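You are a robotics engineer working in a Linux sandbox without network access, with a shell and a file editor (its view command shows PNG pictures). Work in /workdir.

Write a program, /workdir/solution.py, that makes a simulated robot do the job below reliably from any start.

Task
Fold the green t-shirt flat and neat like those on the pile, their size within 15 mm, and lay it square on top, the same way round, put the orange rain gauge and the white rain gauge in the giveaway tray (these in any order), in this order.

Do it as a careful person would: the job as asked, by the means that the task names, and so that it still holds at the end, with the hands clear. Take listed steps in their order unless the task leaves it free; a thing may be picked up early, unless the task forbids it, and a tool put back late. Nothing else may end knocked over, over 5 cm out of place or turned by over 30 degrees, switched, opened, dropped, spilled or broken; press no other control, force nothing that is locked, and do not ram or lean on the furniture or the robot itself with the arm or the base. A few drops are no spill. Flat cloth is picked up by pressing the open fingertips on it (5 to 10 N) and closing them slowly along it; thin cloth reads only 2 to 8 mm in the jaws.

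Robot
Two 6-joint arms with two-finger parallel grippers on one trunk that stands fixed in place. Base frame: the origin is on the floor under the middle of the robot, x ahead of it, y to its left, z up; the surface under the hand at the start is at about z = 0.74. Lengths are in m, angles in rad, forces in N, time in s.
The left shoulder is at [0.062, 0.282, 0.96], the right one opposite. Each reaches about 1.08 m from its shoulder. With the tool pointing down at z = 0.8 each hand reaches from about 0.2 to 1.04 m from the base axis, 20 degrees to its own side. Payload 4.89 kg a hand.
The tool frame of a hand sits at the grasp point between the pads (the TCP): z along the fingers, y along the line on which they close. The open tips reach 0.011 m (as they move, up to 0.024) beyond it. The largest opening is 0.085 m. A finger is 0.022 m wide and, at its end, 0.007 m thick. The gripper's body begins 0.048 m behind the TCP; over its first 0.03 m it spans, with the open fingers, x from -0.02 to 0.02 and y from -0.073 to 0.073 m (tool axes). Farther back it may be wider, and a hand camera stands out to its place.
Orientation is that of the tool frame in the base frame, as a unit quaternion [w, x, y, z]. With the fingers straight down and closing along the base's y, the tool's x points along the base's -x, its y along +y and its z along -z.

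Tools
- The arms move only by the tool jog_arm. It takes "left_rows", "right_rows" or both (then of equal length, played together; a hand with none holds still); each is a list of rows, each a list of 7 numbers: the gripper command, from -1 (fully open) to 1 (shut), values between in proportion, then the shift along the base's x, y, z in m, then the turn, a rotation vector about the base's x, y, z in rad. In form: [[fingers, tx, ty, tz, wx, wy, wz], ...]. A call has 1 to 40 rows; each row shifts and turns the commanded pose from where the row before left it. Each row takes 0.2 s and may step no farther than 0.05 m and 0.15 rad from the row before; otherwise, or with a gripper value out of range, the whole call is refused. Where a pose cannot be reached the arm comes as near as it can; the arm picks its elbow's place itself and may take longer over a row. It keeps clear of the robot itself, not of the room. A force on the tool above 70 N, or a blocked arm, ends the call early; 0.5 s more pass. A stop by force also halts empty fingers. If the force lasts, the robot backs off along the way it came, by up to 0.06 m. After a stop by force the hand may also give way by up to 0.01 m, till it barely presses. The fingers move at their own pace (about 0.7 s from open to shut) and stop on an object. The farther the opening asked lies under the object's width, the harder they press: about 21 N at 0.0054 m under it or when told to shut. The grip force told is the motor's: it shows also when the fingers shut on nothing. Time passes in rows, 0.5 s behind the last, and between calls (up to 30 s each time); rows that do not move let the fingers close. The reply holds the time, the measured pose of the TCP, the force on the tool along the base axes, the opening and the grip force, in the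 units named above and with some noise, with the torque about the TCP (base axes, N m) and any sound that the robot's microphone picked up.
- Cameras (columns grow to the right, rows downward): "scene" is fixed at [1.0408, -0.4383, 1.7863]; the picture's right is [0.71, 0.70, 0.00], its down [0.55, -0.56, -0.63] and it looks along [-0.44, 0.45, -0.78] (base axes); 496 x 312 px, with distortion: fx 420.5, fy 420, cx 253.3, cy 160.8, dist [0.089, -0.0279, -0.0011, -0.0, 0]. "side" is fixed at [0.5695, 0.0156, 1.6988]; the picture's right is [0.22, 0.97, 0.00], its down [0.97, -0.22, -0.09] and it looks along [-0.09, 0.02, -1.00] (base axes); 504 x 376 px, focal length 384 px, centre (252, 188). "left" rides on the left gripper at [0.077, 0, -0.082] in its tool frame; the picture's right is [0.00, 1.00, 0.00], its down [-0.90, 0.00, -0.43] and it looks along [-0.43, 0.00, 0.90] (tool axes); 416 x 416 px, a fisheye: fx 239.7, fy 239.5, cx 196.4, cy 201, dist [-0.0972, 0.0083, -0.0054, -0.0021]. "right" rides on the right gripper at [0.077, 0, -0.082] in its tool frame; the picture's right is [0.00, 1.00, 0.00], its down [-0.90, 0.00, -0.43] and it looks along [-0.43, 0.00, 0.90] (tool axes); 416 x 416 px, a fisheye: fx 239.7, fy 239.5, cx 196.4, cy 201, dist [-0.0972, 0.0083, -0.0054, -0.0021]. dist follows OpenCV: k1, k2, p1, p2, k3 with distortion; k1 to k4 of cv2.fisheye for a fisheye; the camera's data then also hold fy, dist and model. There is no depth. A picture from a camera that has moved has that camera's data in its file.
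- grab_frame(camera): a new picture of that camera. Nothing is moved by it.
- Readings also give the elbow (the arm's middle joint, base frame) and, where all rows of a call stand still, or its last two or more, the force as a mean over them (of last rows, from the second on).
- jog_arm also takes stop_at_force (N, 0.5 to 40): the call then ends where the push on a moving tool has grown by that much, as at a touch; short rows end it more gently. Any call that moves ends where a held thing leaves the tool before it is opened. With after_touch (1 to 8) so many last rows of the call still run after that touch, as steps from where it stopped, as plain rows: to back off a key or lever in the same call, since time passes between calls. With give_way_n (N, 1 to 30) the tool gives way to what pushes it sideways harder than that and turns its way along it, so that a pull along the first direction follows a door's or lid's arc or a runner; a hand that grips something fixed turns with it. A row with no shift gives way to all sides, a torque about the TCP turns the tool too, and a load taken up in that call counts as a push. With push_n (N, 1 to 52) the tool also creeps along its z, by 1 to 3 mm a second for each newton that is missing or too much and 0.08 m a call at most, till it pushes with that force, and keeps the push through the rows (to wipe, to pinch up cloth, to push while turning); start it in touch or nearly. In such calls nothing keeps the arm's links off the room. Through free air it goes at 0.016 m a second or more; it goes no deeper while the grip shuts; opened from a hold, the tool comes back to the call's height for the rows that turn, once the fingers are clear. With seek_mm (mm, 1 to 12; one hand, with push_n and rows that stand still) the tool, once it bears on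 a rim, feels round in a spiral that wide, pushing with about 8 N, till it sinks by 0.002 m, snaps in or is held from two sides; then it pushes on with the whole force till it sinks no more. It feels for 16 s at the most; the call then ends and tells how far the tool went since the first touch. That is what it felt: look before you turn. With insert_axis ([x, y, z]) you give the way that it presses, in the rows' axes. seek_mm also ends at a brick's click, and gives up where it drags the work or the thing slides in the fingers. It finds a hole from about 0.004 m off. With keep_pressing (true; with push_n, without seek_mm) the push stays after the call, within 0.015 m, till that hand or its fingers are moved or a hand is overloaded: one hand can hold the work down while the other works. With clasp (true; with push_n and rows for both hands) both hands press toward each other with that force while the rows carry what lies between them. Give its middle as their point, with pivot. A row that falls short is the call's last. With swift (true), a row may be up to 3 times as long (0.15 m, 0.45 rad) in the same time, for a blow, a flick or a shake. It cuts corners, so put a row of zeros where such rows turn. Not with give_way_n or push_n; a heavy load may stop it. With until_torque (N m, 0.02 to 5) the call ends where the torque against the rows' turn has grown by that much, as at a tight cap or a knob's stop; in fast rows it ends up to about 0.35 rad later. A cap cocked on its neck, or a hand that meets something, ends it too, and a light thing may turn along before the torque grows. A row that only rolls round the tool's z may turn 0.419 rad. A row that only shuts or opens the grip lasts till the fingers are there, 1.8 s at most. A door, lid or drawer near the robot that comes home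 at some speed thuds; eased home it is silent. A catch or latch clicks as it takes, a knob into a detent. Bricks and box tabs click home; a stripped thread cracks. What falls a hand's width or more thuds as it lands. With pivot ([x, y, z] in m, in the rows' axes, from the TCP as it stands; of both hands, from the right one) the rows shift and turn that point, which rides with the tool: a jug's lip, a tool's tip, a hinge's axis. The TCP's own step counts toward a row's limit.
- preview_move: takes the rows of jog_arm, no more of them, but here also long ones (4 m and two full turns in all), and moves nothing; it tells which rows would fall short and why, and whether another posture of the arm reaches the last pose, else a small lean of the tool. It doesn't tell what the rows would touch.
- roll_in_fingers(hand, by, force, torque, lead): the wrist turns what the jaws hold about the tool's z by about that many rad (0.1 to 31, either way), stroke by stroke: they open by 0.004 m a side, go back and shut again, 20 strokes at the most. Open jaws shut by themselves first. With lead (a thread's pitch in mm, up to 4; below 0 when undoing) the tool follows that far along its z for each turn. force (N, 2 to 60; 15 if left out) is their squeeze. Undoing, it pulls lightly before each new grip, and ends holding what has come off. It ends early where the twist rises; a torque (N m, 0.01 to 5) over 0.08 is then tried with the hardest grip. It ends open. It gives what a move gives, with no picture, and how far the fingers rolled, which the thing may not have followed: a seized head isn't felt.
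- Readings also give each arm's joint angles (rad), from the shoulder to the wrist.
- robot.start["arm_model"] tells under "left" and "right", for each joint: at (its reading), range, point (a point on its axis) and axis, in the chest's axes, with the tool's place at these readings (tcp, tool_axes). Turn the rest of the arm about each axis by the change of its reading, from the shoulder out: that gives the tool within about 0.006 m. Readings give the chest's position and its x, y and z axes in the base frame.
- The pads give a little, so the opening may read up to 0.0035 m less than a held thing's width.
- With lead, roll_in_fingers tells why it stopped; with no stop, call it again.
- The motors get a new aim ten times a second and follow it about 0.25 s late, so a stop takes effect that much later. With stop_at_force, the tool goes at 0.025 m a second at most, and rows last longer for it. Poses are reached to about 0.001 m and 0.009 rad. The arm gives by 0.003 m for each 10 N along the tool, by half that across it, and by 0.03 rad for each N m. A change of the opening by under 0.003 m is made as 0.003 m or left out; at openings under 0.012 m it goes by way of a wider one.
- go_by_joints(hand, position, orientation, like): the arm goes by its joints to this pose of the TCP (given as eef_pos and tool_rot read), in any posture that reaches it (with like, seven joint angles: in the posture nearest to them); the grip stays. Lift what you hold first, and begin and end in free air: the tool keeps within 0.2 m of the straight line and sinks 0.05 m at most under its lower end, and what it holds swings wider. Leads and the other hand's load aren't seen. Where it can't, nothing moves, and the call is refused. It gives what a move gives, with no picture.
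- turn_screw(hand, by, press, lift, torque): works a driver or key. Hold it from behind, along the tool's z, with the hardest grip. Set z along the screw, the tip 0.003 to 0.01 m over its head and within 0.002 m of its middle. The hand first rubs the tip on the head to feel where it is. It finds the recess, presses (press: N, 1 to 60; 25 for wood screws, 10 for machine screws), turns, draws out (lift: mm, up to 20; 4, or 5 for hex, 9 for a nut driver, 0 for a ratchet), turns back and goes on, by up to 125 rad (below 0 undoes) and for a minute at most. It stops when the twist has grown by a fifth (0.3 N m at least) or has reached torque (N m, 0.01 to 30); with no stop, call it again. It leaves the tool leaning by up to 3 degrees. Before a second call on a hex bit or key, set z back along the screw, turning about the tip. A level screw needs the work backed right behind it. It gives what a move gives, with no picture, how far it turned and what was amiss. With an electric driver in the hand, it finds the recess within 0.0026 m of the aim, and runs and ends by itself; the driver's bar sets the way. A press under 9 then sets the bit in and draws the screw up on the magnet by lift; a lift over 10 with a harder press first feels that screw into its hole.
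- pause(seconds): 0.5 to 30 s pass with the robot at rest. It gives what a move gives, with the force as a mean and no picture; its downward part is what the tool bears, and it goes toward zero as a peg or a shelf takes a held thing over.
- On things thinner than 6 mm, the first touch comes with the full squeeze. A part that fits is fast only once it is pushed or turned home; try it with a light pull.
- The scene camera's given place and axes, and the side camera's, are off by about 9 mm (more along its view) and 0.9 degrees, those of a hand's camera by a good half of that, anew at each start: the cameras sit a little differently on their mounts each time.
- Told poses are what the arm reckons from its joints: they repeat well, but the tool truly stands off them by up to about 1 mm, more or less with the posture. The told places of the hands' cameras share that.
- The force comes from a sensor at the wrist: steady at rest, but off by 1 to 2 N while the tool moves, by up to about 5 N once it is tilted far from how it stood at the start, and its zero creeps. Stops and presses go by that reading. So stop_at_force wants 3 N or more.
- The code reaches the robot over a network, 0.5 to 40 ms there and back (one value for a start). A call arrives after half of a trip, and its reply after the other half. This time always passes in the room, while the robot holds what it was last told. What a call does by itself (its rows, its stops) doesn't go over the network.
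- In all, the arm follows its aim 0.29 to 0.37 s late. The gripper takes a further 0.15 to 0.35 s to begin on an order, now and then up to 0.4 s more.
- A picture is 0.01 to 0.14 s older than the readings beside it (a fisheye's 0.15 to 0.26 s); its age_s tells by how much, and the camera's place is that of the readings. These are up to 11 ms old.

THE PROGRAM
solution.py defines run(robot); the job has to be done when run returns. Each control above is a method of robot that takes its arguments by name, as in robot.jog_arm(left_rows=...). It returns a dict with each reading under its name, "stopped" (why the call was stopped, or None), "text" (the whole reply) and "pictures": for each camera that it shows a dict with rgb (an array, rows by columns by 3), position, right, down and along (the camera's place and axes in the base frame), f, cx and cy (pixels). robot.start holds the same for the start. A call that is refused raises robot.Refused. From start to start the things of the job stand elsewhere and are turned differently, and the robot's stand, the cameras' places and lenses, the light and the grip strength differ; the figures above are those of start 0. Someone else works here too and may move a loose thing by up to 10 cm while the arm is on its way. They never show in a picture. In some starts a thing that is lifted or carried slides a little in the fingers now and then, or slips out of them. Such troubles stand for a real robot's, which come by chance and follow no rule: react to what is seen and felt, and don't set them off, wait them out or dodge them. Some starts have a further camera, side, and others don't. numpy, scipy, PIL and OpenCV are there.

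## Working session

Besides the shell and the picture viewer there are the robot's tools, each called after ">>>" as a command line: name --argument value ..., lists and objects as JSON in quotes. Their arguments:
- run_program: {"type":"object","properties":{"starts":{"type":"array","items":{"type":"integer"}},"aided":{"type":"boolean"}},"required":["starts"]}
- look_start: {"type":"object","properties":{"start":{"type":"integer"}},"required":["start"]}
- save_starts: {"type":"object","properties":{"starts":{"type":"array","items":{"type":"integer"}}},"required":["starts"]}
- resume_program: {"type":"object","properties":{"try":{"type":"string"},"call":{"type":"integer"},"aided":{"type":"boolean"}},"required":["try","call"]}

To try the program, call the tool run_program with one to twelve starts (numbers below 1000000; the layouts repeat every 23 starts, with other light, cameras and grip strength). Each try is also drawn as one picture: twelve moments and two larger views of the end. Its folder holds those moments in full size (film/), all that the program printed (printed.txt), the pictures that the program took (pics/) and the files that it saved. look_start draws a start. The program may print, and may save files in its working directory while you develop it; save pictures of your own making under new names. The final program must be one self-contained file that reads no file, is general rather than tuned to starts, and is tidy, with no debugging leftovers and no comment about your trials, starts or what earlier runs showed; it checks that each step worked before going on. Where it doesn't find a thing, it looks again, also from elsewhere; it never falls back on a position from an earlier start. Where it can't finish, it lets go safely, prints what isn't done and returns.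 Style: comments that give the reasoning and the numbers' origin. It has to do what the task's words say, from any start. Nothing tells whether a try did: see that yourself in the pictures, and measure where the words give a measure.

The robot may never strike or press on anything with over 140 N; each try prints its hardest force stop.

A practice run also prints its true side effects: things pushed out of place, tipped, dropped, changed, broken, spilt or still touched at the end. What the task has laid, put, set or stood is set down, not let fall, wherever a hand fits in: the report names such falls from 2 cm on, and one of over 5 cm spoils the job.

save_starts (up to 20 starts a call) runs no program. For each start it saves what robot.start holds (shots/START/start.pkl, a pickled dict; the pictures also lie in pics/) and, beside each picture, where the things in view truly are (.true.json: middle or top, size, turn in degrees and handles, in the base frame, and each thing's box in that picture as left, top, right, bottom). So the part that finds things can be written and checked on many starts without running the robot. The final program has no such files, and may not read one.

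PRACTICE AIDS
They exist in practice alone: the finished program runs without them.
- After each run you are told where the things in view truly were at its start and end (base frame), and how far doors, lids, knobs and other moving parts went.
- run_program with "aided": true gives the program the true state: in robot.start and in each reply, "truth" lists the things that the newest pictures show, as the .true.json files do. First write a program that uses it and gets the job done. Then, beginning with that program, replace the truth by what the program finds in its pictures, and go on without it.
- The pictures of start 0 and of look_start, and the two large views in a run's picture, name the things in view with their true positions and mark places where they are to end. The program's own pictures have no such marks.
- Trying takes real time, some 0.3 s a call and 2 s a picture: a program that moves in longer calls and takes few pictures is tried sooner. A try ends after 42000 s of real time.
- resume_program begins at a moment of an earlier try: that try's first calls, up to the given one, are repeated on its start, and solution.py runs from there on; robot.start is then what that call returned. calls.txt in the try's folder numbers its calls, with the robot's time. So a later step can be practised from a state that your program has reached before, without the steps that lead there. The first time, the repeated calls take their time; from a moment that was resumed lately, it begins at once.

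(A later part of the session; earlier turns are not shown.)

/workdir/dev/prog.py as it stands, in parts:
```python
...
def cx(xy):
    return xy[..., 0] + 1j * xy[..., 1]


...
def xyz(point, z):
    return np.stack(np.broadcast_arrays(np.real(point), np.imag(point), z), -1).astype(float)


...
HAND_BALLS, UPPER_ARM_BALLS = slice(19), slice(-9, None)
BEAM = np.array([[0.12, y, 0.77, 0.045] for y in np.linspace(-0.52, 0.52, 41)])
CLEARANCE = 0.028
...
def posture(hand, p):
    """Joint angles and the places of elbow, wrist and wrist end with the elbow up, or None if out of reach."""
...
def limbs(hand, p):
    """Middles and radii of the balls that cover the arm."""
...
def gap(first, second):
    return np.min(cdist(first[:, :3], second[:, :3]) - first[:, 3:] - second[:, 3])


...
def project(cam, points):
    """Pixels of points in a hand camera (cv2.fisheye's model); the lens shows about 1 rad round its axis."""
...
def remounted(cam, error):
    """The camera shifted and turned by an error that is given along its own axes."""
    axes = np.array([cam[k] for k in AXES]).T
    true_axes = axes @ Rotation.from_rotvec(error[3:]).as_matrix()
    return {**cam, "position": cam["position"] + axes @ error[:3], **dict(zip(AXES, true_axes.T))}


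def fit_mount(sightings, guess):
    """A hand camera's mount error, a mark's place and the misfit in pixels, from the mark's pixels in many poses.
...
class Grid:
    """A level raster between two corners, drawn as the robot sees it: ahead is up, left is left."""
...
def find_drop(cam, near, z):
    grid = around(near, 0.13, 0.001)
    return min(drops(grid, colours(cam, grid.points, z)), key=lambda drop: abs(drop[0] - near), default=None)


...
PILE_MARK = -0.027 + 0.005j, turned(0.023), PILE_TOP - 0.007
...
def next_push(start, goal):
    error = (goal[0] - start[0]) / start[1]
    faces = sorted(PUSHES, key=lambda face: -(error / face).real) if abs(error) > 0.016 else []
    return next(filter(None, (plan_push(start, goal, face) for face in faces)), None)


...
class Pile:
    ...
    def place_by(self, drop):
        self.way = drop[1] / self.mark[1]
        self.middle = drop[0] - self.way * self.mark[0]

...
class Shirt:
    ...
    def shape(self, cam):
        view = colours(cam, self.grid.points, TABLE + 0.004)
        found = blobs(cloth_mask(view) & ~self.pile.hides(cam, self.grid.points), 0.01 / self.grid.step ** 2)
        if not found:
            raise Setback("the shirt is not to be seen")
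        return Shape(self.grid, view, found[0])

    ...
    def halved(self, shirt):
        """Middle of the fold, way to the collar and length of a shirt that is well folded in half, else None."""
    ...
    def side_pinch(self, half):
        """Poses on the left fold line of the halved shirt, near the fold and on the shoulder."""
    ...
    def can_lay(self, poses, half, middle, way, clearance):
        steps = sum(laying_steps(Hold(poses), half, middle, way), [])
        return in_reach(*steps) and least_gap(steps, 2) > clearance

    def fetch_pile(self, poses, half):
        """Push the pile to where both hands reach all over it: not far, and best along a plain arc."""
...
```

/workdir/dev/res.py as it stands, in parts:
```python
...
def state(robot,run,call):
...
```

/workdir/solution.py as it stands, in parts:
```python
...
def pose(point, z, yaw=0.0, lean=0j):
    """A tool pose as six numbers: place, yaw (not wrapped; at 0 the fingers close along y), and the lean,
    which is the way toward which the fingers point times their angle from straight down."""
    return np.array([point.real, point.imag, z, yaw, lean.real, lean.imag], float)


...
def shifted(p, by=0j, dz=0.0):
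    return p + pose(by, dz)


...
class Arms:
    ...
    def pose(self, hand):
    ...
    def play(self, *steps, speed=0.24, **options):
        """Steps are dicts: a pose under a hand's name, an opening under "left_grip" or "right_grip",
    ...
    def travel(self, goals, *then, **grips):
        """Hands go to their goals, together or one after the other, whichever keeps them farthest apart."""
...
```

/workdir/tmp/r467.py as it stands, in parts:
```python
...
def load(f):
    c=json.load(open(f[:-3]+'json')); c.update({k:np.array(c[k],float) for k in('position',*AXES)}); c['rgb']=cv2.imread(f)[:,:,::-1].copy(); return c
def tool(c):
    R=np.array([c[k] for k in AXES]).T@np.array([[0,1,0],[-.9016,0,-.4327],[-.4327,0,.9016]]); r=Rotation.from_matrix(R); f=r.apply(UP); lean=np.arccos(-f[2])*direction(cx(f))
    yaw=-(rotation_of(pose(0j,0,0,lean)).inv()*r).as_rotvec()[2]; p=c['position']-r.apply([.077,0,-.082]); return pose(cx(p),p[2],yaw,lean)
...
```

View /workdir/tmp/m2.png

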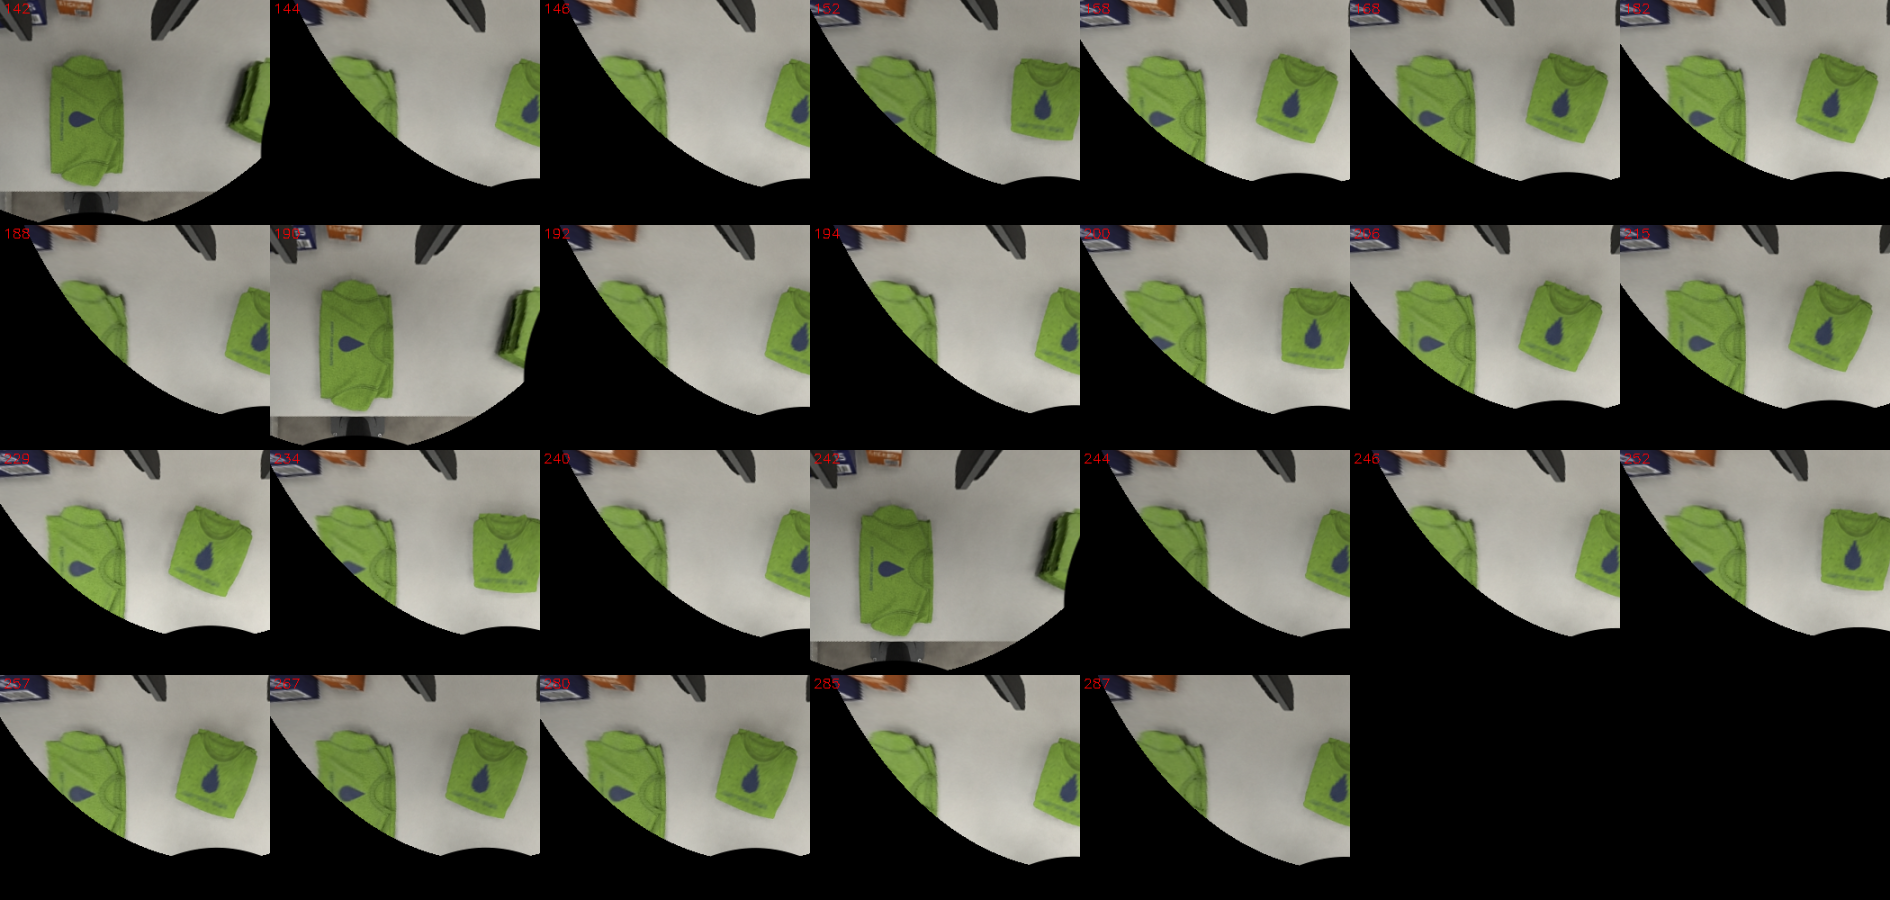

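```bash
cd /workdir && cat > tmp/r467b.py <<'E'
import sys,glob,pickle; sys.path.insert(0,'tmp')
from r467 import *
D='runs/055_start467/pics/'; F=sorted(glob.glob(D+'*_right.png')); cams=[load(f) for f in F[3:14]]
err,mark=np.zeros(6),xyz(0.57-0.57j,PILE_MARK[2])
for _ in range(2):
    seen=[(c,find_drop(remounted(c,err),cx(mark),mark[2])) for c in cams]
    err,mark,mis=fit_mount([(c,project(remounted(c,err),xyz(d[0],mark[2]))) for c,d in seen if d],mark)
L=lambda n:remounted(load(D+'%d_right.png'%n),err)
def pile_at(n):
    p=Pile.__new__(Pile); p.mark=PILE_MARK; p.home=None; c=L(n); p.place_by(find_drop(c,cx(c['position']),PILE_MARK[2])); return p
out=[]
for a,b,n in ((142,144,158),(190,192,206),(242,244,257)):
    sh=Shirt.__new__(Shirt); sh.pile=pile_at(b); sh.table=type('T',(),dict(near=0.302)); sh.grid=Grid(0.22-0.6j,0.98+0.48j,0.0015); sh.seen=sh.shape(L(a)); half=sh.halved(sh.seen); G=[]; sh.pile.push_to=G.append
    sh.fetch_pile(sh.side_pinch(half),half); p=pile_at(n); print('goal',np.round(G,3),'at',np.round([p.middle,p.way],3),'can lay',sh.can_lay(sh.side_pinch(half),half,p.middle,p.way,CLEARANCE-0.005))
    r=next_push((p.middle,p.way),G[0])
    if r:
        path=[tool(L(n))]+[s['right'] for s in r[0]]; out.append(path)
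        for q in path:
            B=limbs('right',q); print(q,posture('right',q)[0],'%.3f %.3f'%(gap(B[HAND_BALLS],B[UPPER_ARM_BALLS]),gap(B[HAND_BALLS],BEAM)))
pickle.dump(out,open('tmp/p467.pkl','wb'))
E
python tmp/r467b.py; grep -B3 -A1 "fell short" runs/054_start248/log.txt runs/030_start102/log.txt | cut -c1-220
```

```text
goal [[0.58 -0.401j 0.921-0.389j]] at [0.616-0.417j 0.951-0.31j ] can lay True
[ 0.652 -0.419  1.07   0.004 -0.001 -0.001] [-0.227  0.214  1.52   1.733  1.572 -0.231] 0.252 0.532
[ 0.758 -0.502  0.93   2.826 -0.177  0.426] [-0.417  0.708  1.126  1.489  1.259  2.985] 0.252 0.579
[ 0.758 -0.502  0.767  2.826 -0.177  0.426] [-0.417  0.876  1.272  1.803  1.259  2.985] 0.252 0.549
[ 0.731 -0.493  0.767  2.826 -0.177  0.426] [-0.421  0.82   1.385  1.858  1.261  2.981] 0.252 0.524
[ 0.709 -0.491  0.767  2.784 -0.141  0.48 ] [-0.452  0.774  1.488  1.91   1.208  2.982] 0.252 0.497
[ 0.687 -0.488  0.767  2.742 -0.101  0.531] [-0.484  0.731  1.589  1.962  1.156  2.982] 0.252 0.468
[ 0.713 -0.499  0.767  2.742 -0.101  0.531] [-0.481  0.781  1.49   1.914  1.155  2.985] 0.252 0.492
[ 0.713 -0.499  0.93   2.742 -0.101  0.531] [-0.481  0.583  1.36   1.587  1.155  2.985] 0.252 0.535
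goal [[0.58 -0.4j   0.921-0.389j]] at [0.607-0.395j 0.937-0.351j] can lay True
[ 0.642 -0.397  1.07   0.009  0.003  0.003] [-0.194  0.189  1.551  1.743  1.567 -0.203] 0.252 0.523
[ 0.754 -0.459  0.93   2.783 -0.088  0.62 ] [-0.429  0.665  1.25   1.542  1.055  2.971] 0.252 0.575
[ 0.754 -0.459  0.767  2.783 -0.088  0.62 ] [-0.429  0.855  1.372  1.855  1.055  2.971] 0.252 0.521
[ 0.728 -0.45   0.767  2.783 -0.088  0.62 ] [-0.432  0.803  1.478  1.907  1.056  2.968] 0.252 0.496
[ 0.699 -0.448  0.767  2.742 -0.062  0.623] [-0.454  0.744  1.601  1.982  1.048  2.99 ] 0.252 0.464
[ 0.725 -0.459  0.767  2.742 -0.062  0.623] [-0.452  0.793  1.503  1.933  1.048  2.992] 0.252 0.488
[ 0.725 -0.459  0.93   2.742 -0.062  0.623] [-0.452  0.586  1.384  1.608  1.048  2.992] 0.252 0.547
goal [[0.58 -0.4j   0.921-0.389j]] at [0.616-0.415j 0.95 -0.311j] can lay True
[ 0.652 -0.417  1.07   0.007  0.002  0.   ] [-0.223  0.212  1.523  1.736  1.57  -0.23 ] 0.252 0.532
[ 0.757 -0.499  0.93   2.825 -0.176  0.426] [-0.414  0.705  1.132  1.493  1.258  2.989] 0.252 0.578
[ 0.757 -0.499  0.767  2.825 -0.176  0.426] [-0.414  0.874  1.278  1.807  1.258  2.989] 0.252 0.548
[ 0.731 -0.49   0.767  2.825 -0.176  0.426] [-0.418  0.817  1.39   1.862  1.259  2.985] 0.252 0.523
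[ 0.709 -0.489  0.767  2.784 -0.141  0.48 ] [-0.449  0.773  1.491  1.913  1.207  2.985] 0.252 0.496
[ 0.687 -0.486  0.767  2.742 -0.101  0.531] [-0.481  0.73   1.591  1.964  1.155  2.985] 0.252 0.468
[ 0.713 -0.497  0.767  2.742 -0.101  0.531] [-0.478  0.78   1.491  1.916  1.154  2.988] 0.252 0.492
[ 0.713 -0.497  0.93   2.742 -0.101  0.531] [-0.478  0.582  1.362  1.589  1.154  2.988] 0.252 0.535
runs/054_start248/log.txt-  jog#15 t=11.6 __init__>calibrate>travel L [0.581 0.25  1.2  ] 0.0850 R [ 0.478 -0.343  1.029] 0.0850 F 0 1  
runs/054_start248/log.txt-  jog#17 t=13.6 __init__>calibrate>travel L [0.581 0.25  1.2  ] 0.0850 R [ 0.331 -0.562  0.952] 0.0850 F 1 1  
runs/054_start248/log.txt-  jog#19 t=14.7 __init__>calibrate>travel L [0.581 0.25  1.2  ] 0.0850 R [ 0.335 -0.495  0.982] 0.0850 F 1 2  
runs/054_start248/log.txt:SETBACK ('an arm fell short',) __init__>calibrate>travel
runs/054_start248/log.txt-CAL right 0.410-0.551j [ 3.582 -2.822 -1.674  0.915 -1.248  6.964]
--
runs/030_start102/log.txt-  jog#9 t=7.1 __init__>calibrate>travel L [0.53 0.25 1.2 ] 0.0851 R [ 0.389 -0.252  0.952] 0.0851 F 0 0  
runs/030_start102/log.txt-  jog#11 t=9.2 __init__>calibrate>travel L [0.53 0.25 1.2 ] 0.0851 R [ 0.378 -0.411  0.971] 0.0851 F 1 1  
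runs/030_start102/log.txt-  jog#13 t=10.2 __init__>calibrate>travel L [0.53 0.25 1.2 ] 0.0851 R [ 0.38  -0.374  1.015] 0.0851 F 1 1  
runs/030_start102/log.txt:SETBACK ('an arm fell short',) __init__>calibrate>travel
runs/030_start102/log.txt-  jog#15 t=12.0 __init__>calibrate>travel L [0.53  0.25  1.199] 0.0851 R [ 0.394 -0.214  0.97 ] 0.0851 F 1 1  
```

```bash
cd /workdir && cat > dev/x34.py <<'E'
from hook import *
def f(robot):
    a=Arms(robot); path=pickle.load(open('/workdir/tmp/p467.pkl','rb'))[1]
    a.travel({'left':pose(0.5+0.42j,1.04)})
    for dy in (0,-0.05,-0.1,-0.2,-0.3,-np.pi):
        a.play({'right':shifted(a.pose('right'),dz=0.1)},swift=True); print('home',a.play({'right':path[0]},speed=0.5,swift=True))
        d=pose(0j,0,dy); over=path[1]+d+pose(0j,0.03); low=shifted(over,dz=-0.1)
        try: a.travel({'right':over},{'right':low},right_grip=0)
        except Setback: print(a.state['text'][:900])
        print('TEST',dy,'want',low,posture('right',low)[0],'got',a.pose('right'),np.array(a.state['right_joint angles']))
E
printf "import sys; sys.path.insert(0,'/workdir/dev')\nimport hook,x34\ndef run(robot): hook.go(robot,x34.f)\n" > solution.py
```

```text
(no output)
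```

>>> run_program --starts '[467]' --aided true

```text
start 467: the program ran to its end; ended at 34 s after 19 calls; force stops 0; side effects: none; picture: runs/056_start467/film.png
truly, at the start (base frame, m): green t-shirt middle [0.602, -0.242, 0.766], its own corners (two of the hem, then the upper outer ends) [[0.559, -0.283, 0.746], [0.567, -0.23, 0.742], [0.623, -0.27, 0.741], [0.55, -0.106, 0.747]], the middle of its top edge [0.626, -0.192, 0.742], 20% lying open; orange rain gauge middle [0.621, 0.075, 0.788], turned 48.0 degrees; giveaway tray top [0.47, 0.036, 0.744], turned -98.0 degrees; white rain gauge middle [0.797, 0.162, 0.788], turned 124.0 degrees; folded green t-shirt middle [0.596, -0.582, 0.792], turned -110.0 degrees; folded green t-shirt middle [0.602, -0.582, 0.771], turned -109.0 degrees
truly, at the end (base frame, m): green t-shirt middle [0.602, -0.242, 0.766], its own corners (two of the hem, then the upper outer ends) [[0.559, -0.283, 0.746], [0.567, -0.23, 0.742], [0.623, -0.27, 0.741], [0.55, -0.106, 0.747]], the middle of its top edge [0.626, -0.192, 0.742], 20% lying open; orange rain gauge middle [0.621, 0.075, 0.788], turned 48.0 degrees; giveaway tray top [0.47, 0.036, 0.744], turned -98.0 degrees; white rain gauge middle [0.797, 0.162, 0.788], turned 124.0 degrees; folded green t-shirt middle [0.596, -0.582, 0.792], turned -110.0 degrees; folded green t-shirt middle [0.602, -0.582, 0.771], turned -109.0 degrees; folded green t-shirt middle [0.594, -0.583, 0.75], turned -112.0 degrees
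```

```bash
cd /workdir && cp old/solution055.py solution.py; cut -c1-260 runs/056_start467/log.txt
```

```text
  jog#1 t=1.2 travel L [0.5   0.419 1.04 ] 0.0853 R [ 0.546 -0.283  1.098] 0.0853 F 0 1  
  jog#2 t=2.5  L [0.5   0.419 1.04 ] 0.0853 R [ 0.546 -0.282  1.198] 0.0853 F 1 0  
  jog#3 t=3.5  L [0.499 0.42  1.04 ] 0.0853 R [ 0.642 -0.397  1.07 ] 0.0853 F 1 1  
home None
  jog#4 t=5.8 travel L [0.5   0.419 1.04 ] 0.0853 R [ 0.747 -0.454  0.967] 0.0000 F 1 1  
SETBACK ('an arm fell short',) travel
clock: 5.8
left_eef_pos: [0.4997, 0.4194, 1.0396]
left_tool_rot: [0.0, 0.0, 1.0, 0.0]
left_wrist_force: [-0.2, -0.8, 0.0]
left_torque: [0.1, -0.01, -0.01]
left_grip_width: 0.0853
left_grip_force: 0.0
left_joint angles: [-0.309, -0.143, 0.0, 1.969, 1.827, 1.571, -0.309]
left_elbow: [0.0041, 0.395, 1.3809]
right_eef_pos: [0.747, -0.454, 0.9674]
right_tool_rot: [-0.262, 0.918, -0.274, -0.117]
right_wrist_force: [-0.3, 0.5, 0.0]
right_torque: [-0.06, -0.05, -0.01]
right_grip_width: 0.0
right_grip_force: 20.6
right_joint angles: [-0.417, 0.6, 0.0, 1.25, 1.52, 1.084, -3.063]
right_elbow: [0.2819, -0.511, 1.3109]
right hand out of reach, approached as far as the arm can: row 8 (row 8: joint 6 at its end (1 is at the shoulder); short by 0.013 m and 0.227 rad)
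right joints allow a turn about the tool's z of: [6.109, 0.0]
chest position: [0.0003, 0.0, 0.9599]
chest axes: [[1.0, 0.0, 0.0], [0.0, 1.
TEST 0 want [ 0.754 -0.459  0.86   2.783 -0.088  0.62 ] [-0.429  0.734  1.323  1.684  1.055  2.971] got [ 0.747 -0.454  0.967  2.561 -0.075  0.577] [-0.417  0.6    0.     1.25   1.52   1.084 -3.063]
  jog#5 t=7.0  L [0.5   0.419 1.04 ] 0.0853 R [ 0.747 -0.453  1.067] 0.0000 F 1 1  
  jog#6 t=9.0  L [0.499 0.419 1.04 ] 0.0853 R [ 0.642 -0.397  1.071] 0.0000 F 0 0  
home None
  jog#7 t=11.3 travel L [0.5   0.419 1.04 ] 0.0853 R [ 0.749 -0.454  0.966] 0.0000 F 0 1  
SETBACK ('an arm fell short',) travel
clock: 11.3
left_eef_pos: [0.4997, 0.4194, 1.0395]
left_tool_rot: [0.0, 0.0, 1.0, 0.0]
left_wrist_force: [0.1, 0.0, 0.2]
left_torque: [-0.01, 0.03, 0.01]
left_grip_width: 0.0853
left_grip_force: 0.1
left_joint angles: [-0.309, -0.143, 0.0, 1.969, 1.827, 1.571, -0.309]
left_elbow: [0.0041, 0.395, 1.3809]
right_eef_pos: [0.7486, -0.4544, 0.9663]
right_tool_rot: [-0.261, 0.918, -0.275, -0.119]
right_wrist_force: [-0.4, 0.7, 0.0]
right_torque: [-0.1, -0.06, -0.02]
right_grip_width: 0.0
right_grip_force: 20.6
right_joint angles: [-0.417, 0.606, 0.0, 1.244, 1.518, 1.084, -3.06]
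right_elbow: [0.284, -0.512, 1.3091]
right hand out of reach, approached as far as the arm can: row 8 (row 8: joint 6 at its end (1 is at the shoulder); short by 0.01 m and 0.175 rad)
right joints allow a turn about the tool's z of: [6.109, 0.0]
chest position: [0.0003, 0.0, 0.9599]
chest axes: [[1.0, 0.0, -0.0001], [0.
TEST -0.05 want [ 0.754 -0.459  0.86   2.733 -0.088  0.62 ] [-0.429  0.734  1.323  1.684  1.055  3.021] got [ 0.749 -0.454  0.966  2.559 -0.079  0.576] [-0.417  0.606  0.     1.244  1.518  1.084 -3.06 ]
  jog#8 t=12.5  L [0.5   0.419 1.04 ] 0.0853 R [ 0.748 -0.455  1.066] 0.0000 F 1 0  
  jog#9 t=14.6  L [0.5   0.419 1.04 ] 0.0853 R [ 0.642 -0.396  1.069] 0.0000 F 1 0  
home None
  jog#10 t=16.8 travel L [0.5   0.419 1.04 ] 0.0853 R [ 0.75  -0.456  0.965] 0.0000 F 1 1  
SETBACK ('an arm fell short',) travel
clock: 16.8
left_eef_pos: [0.4997, 0.4193, 1.0396]
left_tool_rot: [0.0, 0.0, 1.0, 0.0]
left_wrist_force: [0.5, -0.5, 0.4]
left_torque: [0.07, 0.08, 0.01]
left_grip_width: 0.0853
left_grip_force: 0.0
left_joint angles: [-0.309, -0.143, 0.0, 1.969, 1.827, 1.571, -0.309]
left_elbow: [0.0041, 0.395, 1.3809]
right_eef_pos: [0.7496, -0.4564, 0.9653]
right_tool_rot: [-0.266, 0.915, -0.278, -0.123]
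right_wrist_force: [-0.6, 0.6, -0.3]
right_torque: [-0.06, -0.06, -0.03]
right_grip_width: 0.0
right_grip_force: 19.7
right_joint angles: [-0.421, 0.614, 0.0, 1.236, 1.504, 1.075, -3.061]
right_elbow: [0.286, -0.5139, 1.3069]
right hand out of reach, approached as far as the arm can: row 8 (row 8: joint 6 at its end (1 is at the shoulder); short by 0.008 m and 0.14 rad)
right joints allow a turn about the tool's z of: [6.109, 0.0]
chest position: [0.0003, -0.0001, 0.9599]
chest axes: [[1.0, 0.0, -0.00
TEST -0.1 want [ 0.754 -0.459  0.86   2.683 -0.088  0.62 ] [-0.429  0.734  1.323  1.684  1.055  3.071] got [ 0.75  -0.456  0.965  2.552 -0.082  0.589] [-0.421  0.614  0.     1.236  1.504  1.075 -3.061]
  jog#11 t=18.0  L [0.5   0.419 1.04 ] 0.0853 R [ 0.749 -0.456  1.065] 0.0000 F 1 0  
  jog#12 t=20.1  L [0.499 0.419 1.04 ] 0.0853 R [ 0.642 -0.397  1.069] 0.0000 F 1 1  
home None
  jog#13 t=22.7 travel L [0.499 0.42  1.04 ] 0.0853 R [ 0.753 -0.457  0.862] 0.0000 F 1 0  
TEST -0.2 want [ 0.754 -0.459  0.86   2.583 -0.088  0.62 ] [-0.429  0.734  1.323  1.684  1.055 -3.112] got [ 0.753 -0.457  0.862  2.537 -0.077  0.607] [-0.426  0.721  0.     1.342  1.707  1.059 -3.056]
  jog#14 t=24.0  L [0.499 0.419 1.04 ] 0.0853 R [ 0.753 -0.458  0.962] 0.0000 F 1 1  
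  jog#15 t=26.1  L [0.499 0.42  1.04 ] 0.0853 R [ 0.642 -0.396  1.069] 0.0000 F 0 1  
home None
  jog#16 t=28.8 travel L [0.499 0.42  1.04 ] 0.0853 R [ 0.755 -0.46   0.861] 0.0000 F 0 1  
TEST -0.3 want [ 0.754 -0.459  0.86   2.483 -0.088  0.62 ] [-0.429  0.734  1.323  1.684  1.055 -3.012] got [ 0.755 -0.46   0.861  2.487 -0.09   0.619] [-0.429  0.735  0.     1.319  1.682  1.056 -3.014]
  jog#17 t=30.0  L [0.5   0.419 1.04 ] 0.0853 R [ 0.755 -0.459  0.96 ] 0.0000 F 0 1  
  jog#18 t=32.0  L [0.5   0.419 1.04 ] 0.0853 R [ 0.643 -0.398  1.069] 0.0000 F 1 1  
home None
  jog#19 t=33.7 travel L [0.499 0.42  1.04 ] 0.0853 R [ 0.755 -0.459  0.861] 0.0000 F 1 1  
TEST -3.141592653589793 want [ 0.754 -0.459  0.86  -0.358 -0.088  0.62 ] [-0.429  0.734  1.323  1.684  1.055 -0.171] got [ 0.755 -0.459  0.861 -0.355 -0.088  0.625] [-0.431  0.735  0.     1.321  1.681  1.051 -0.176]
```

```bash
cd /workdir; ls; wc -l src/*.py
```

```text
__pycache__
dev
old
pics
runs
shots
solution.py
src
start0
tmp
  272 src/a_kinematics.py
  282 src/b_pictures.py
  133 src/c_arms.py
  274 src/d_things.py
  143 src/e_pile.py
  426 src/f_shirt.py
   41 src/g_run.py
 1571 total
```

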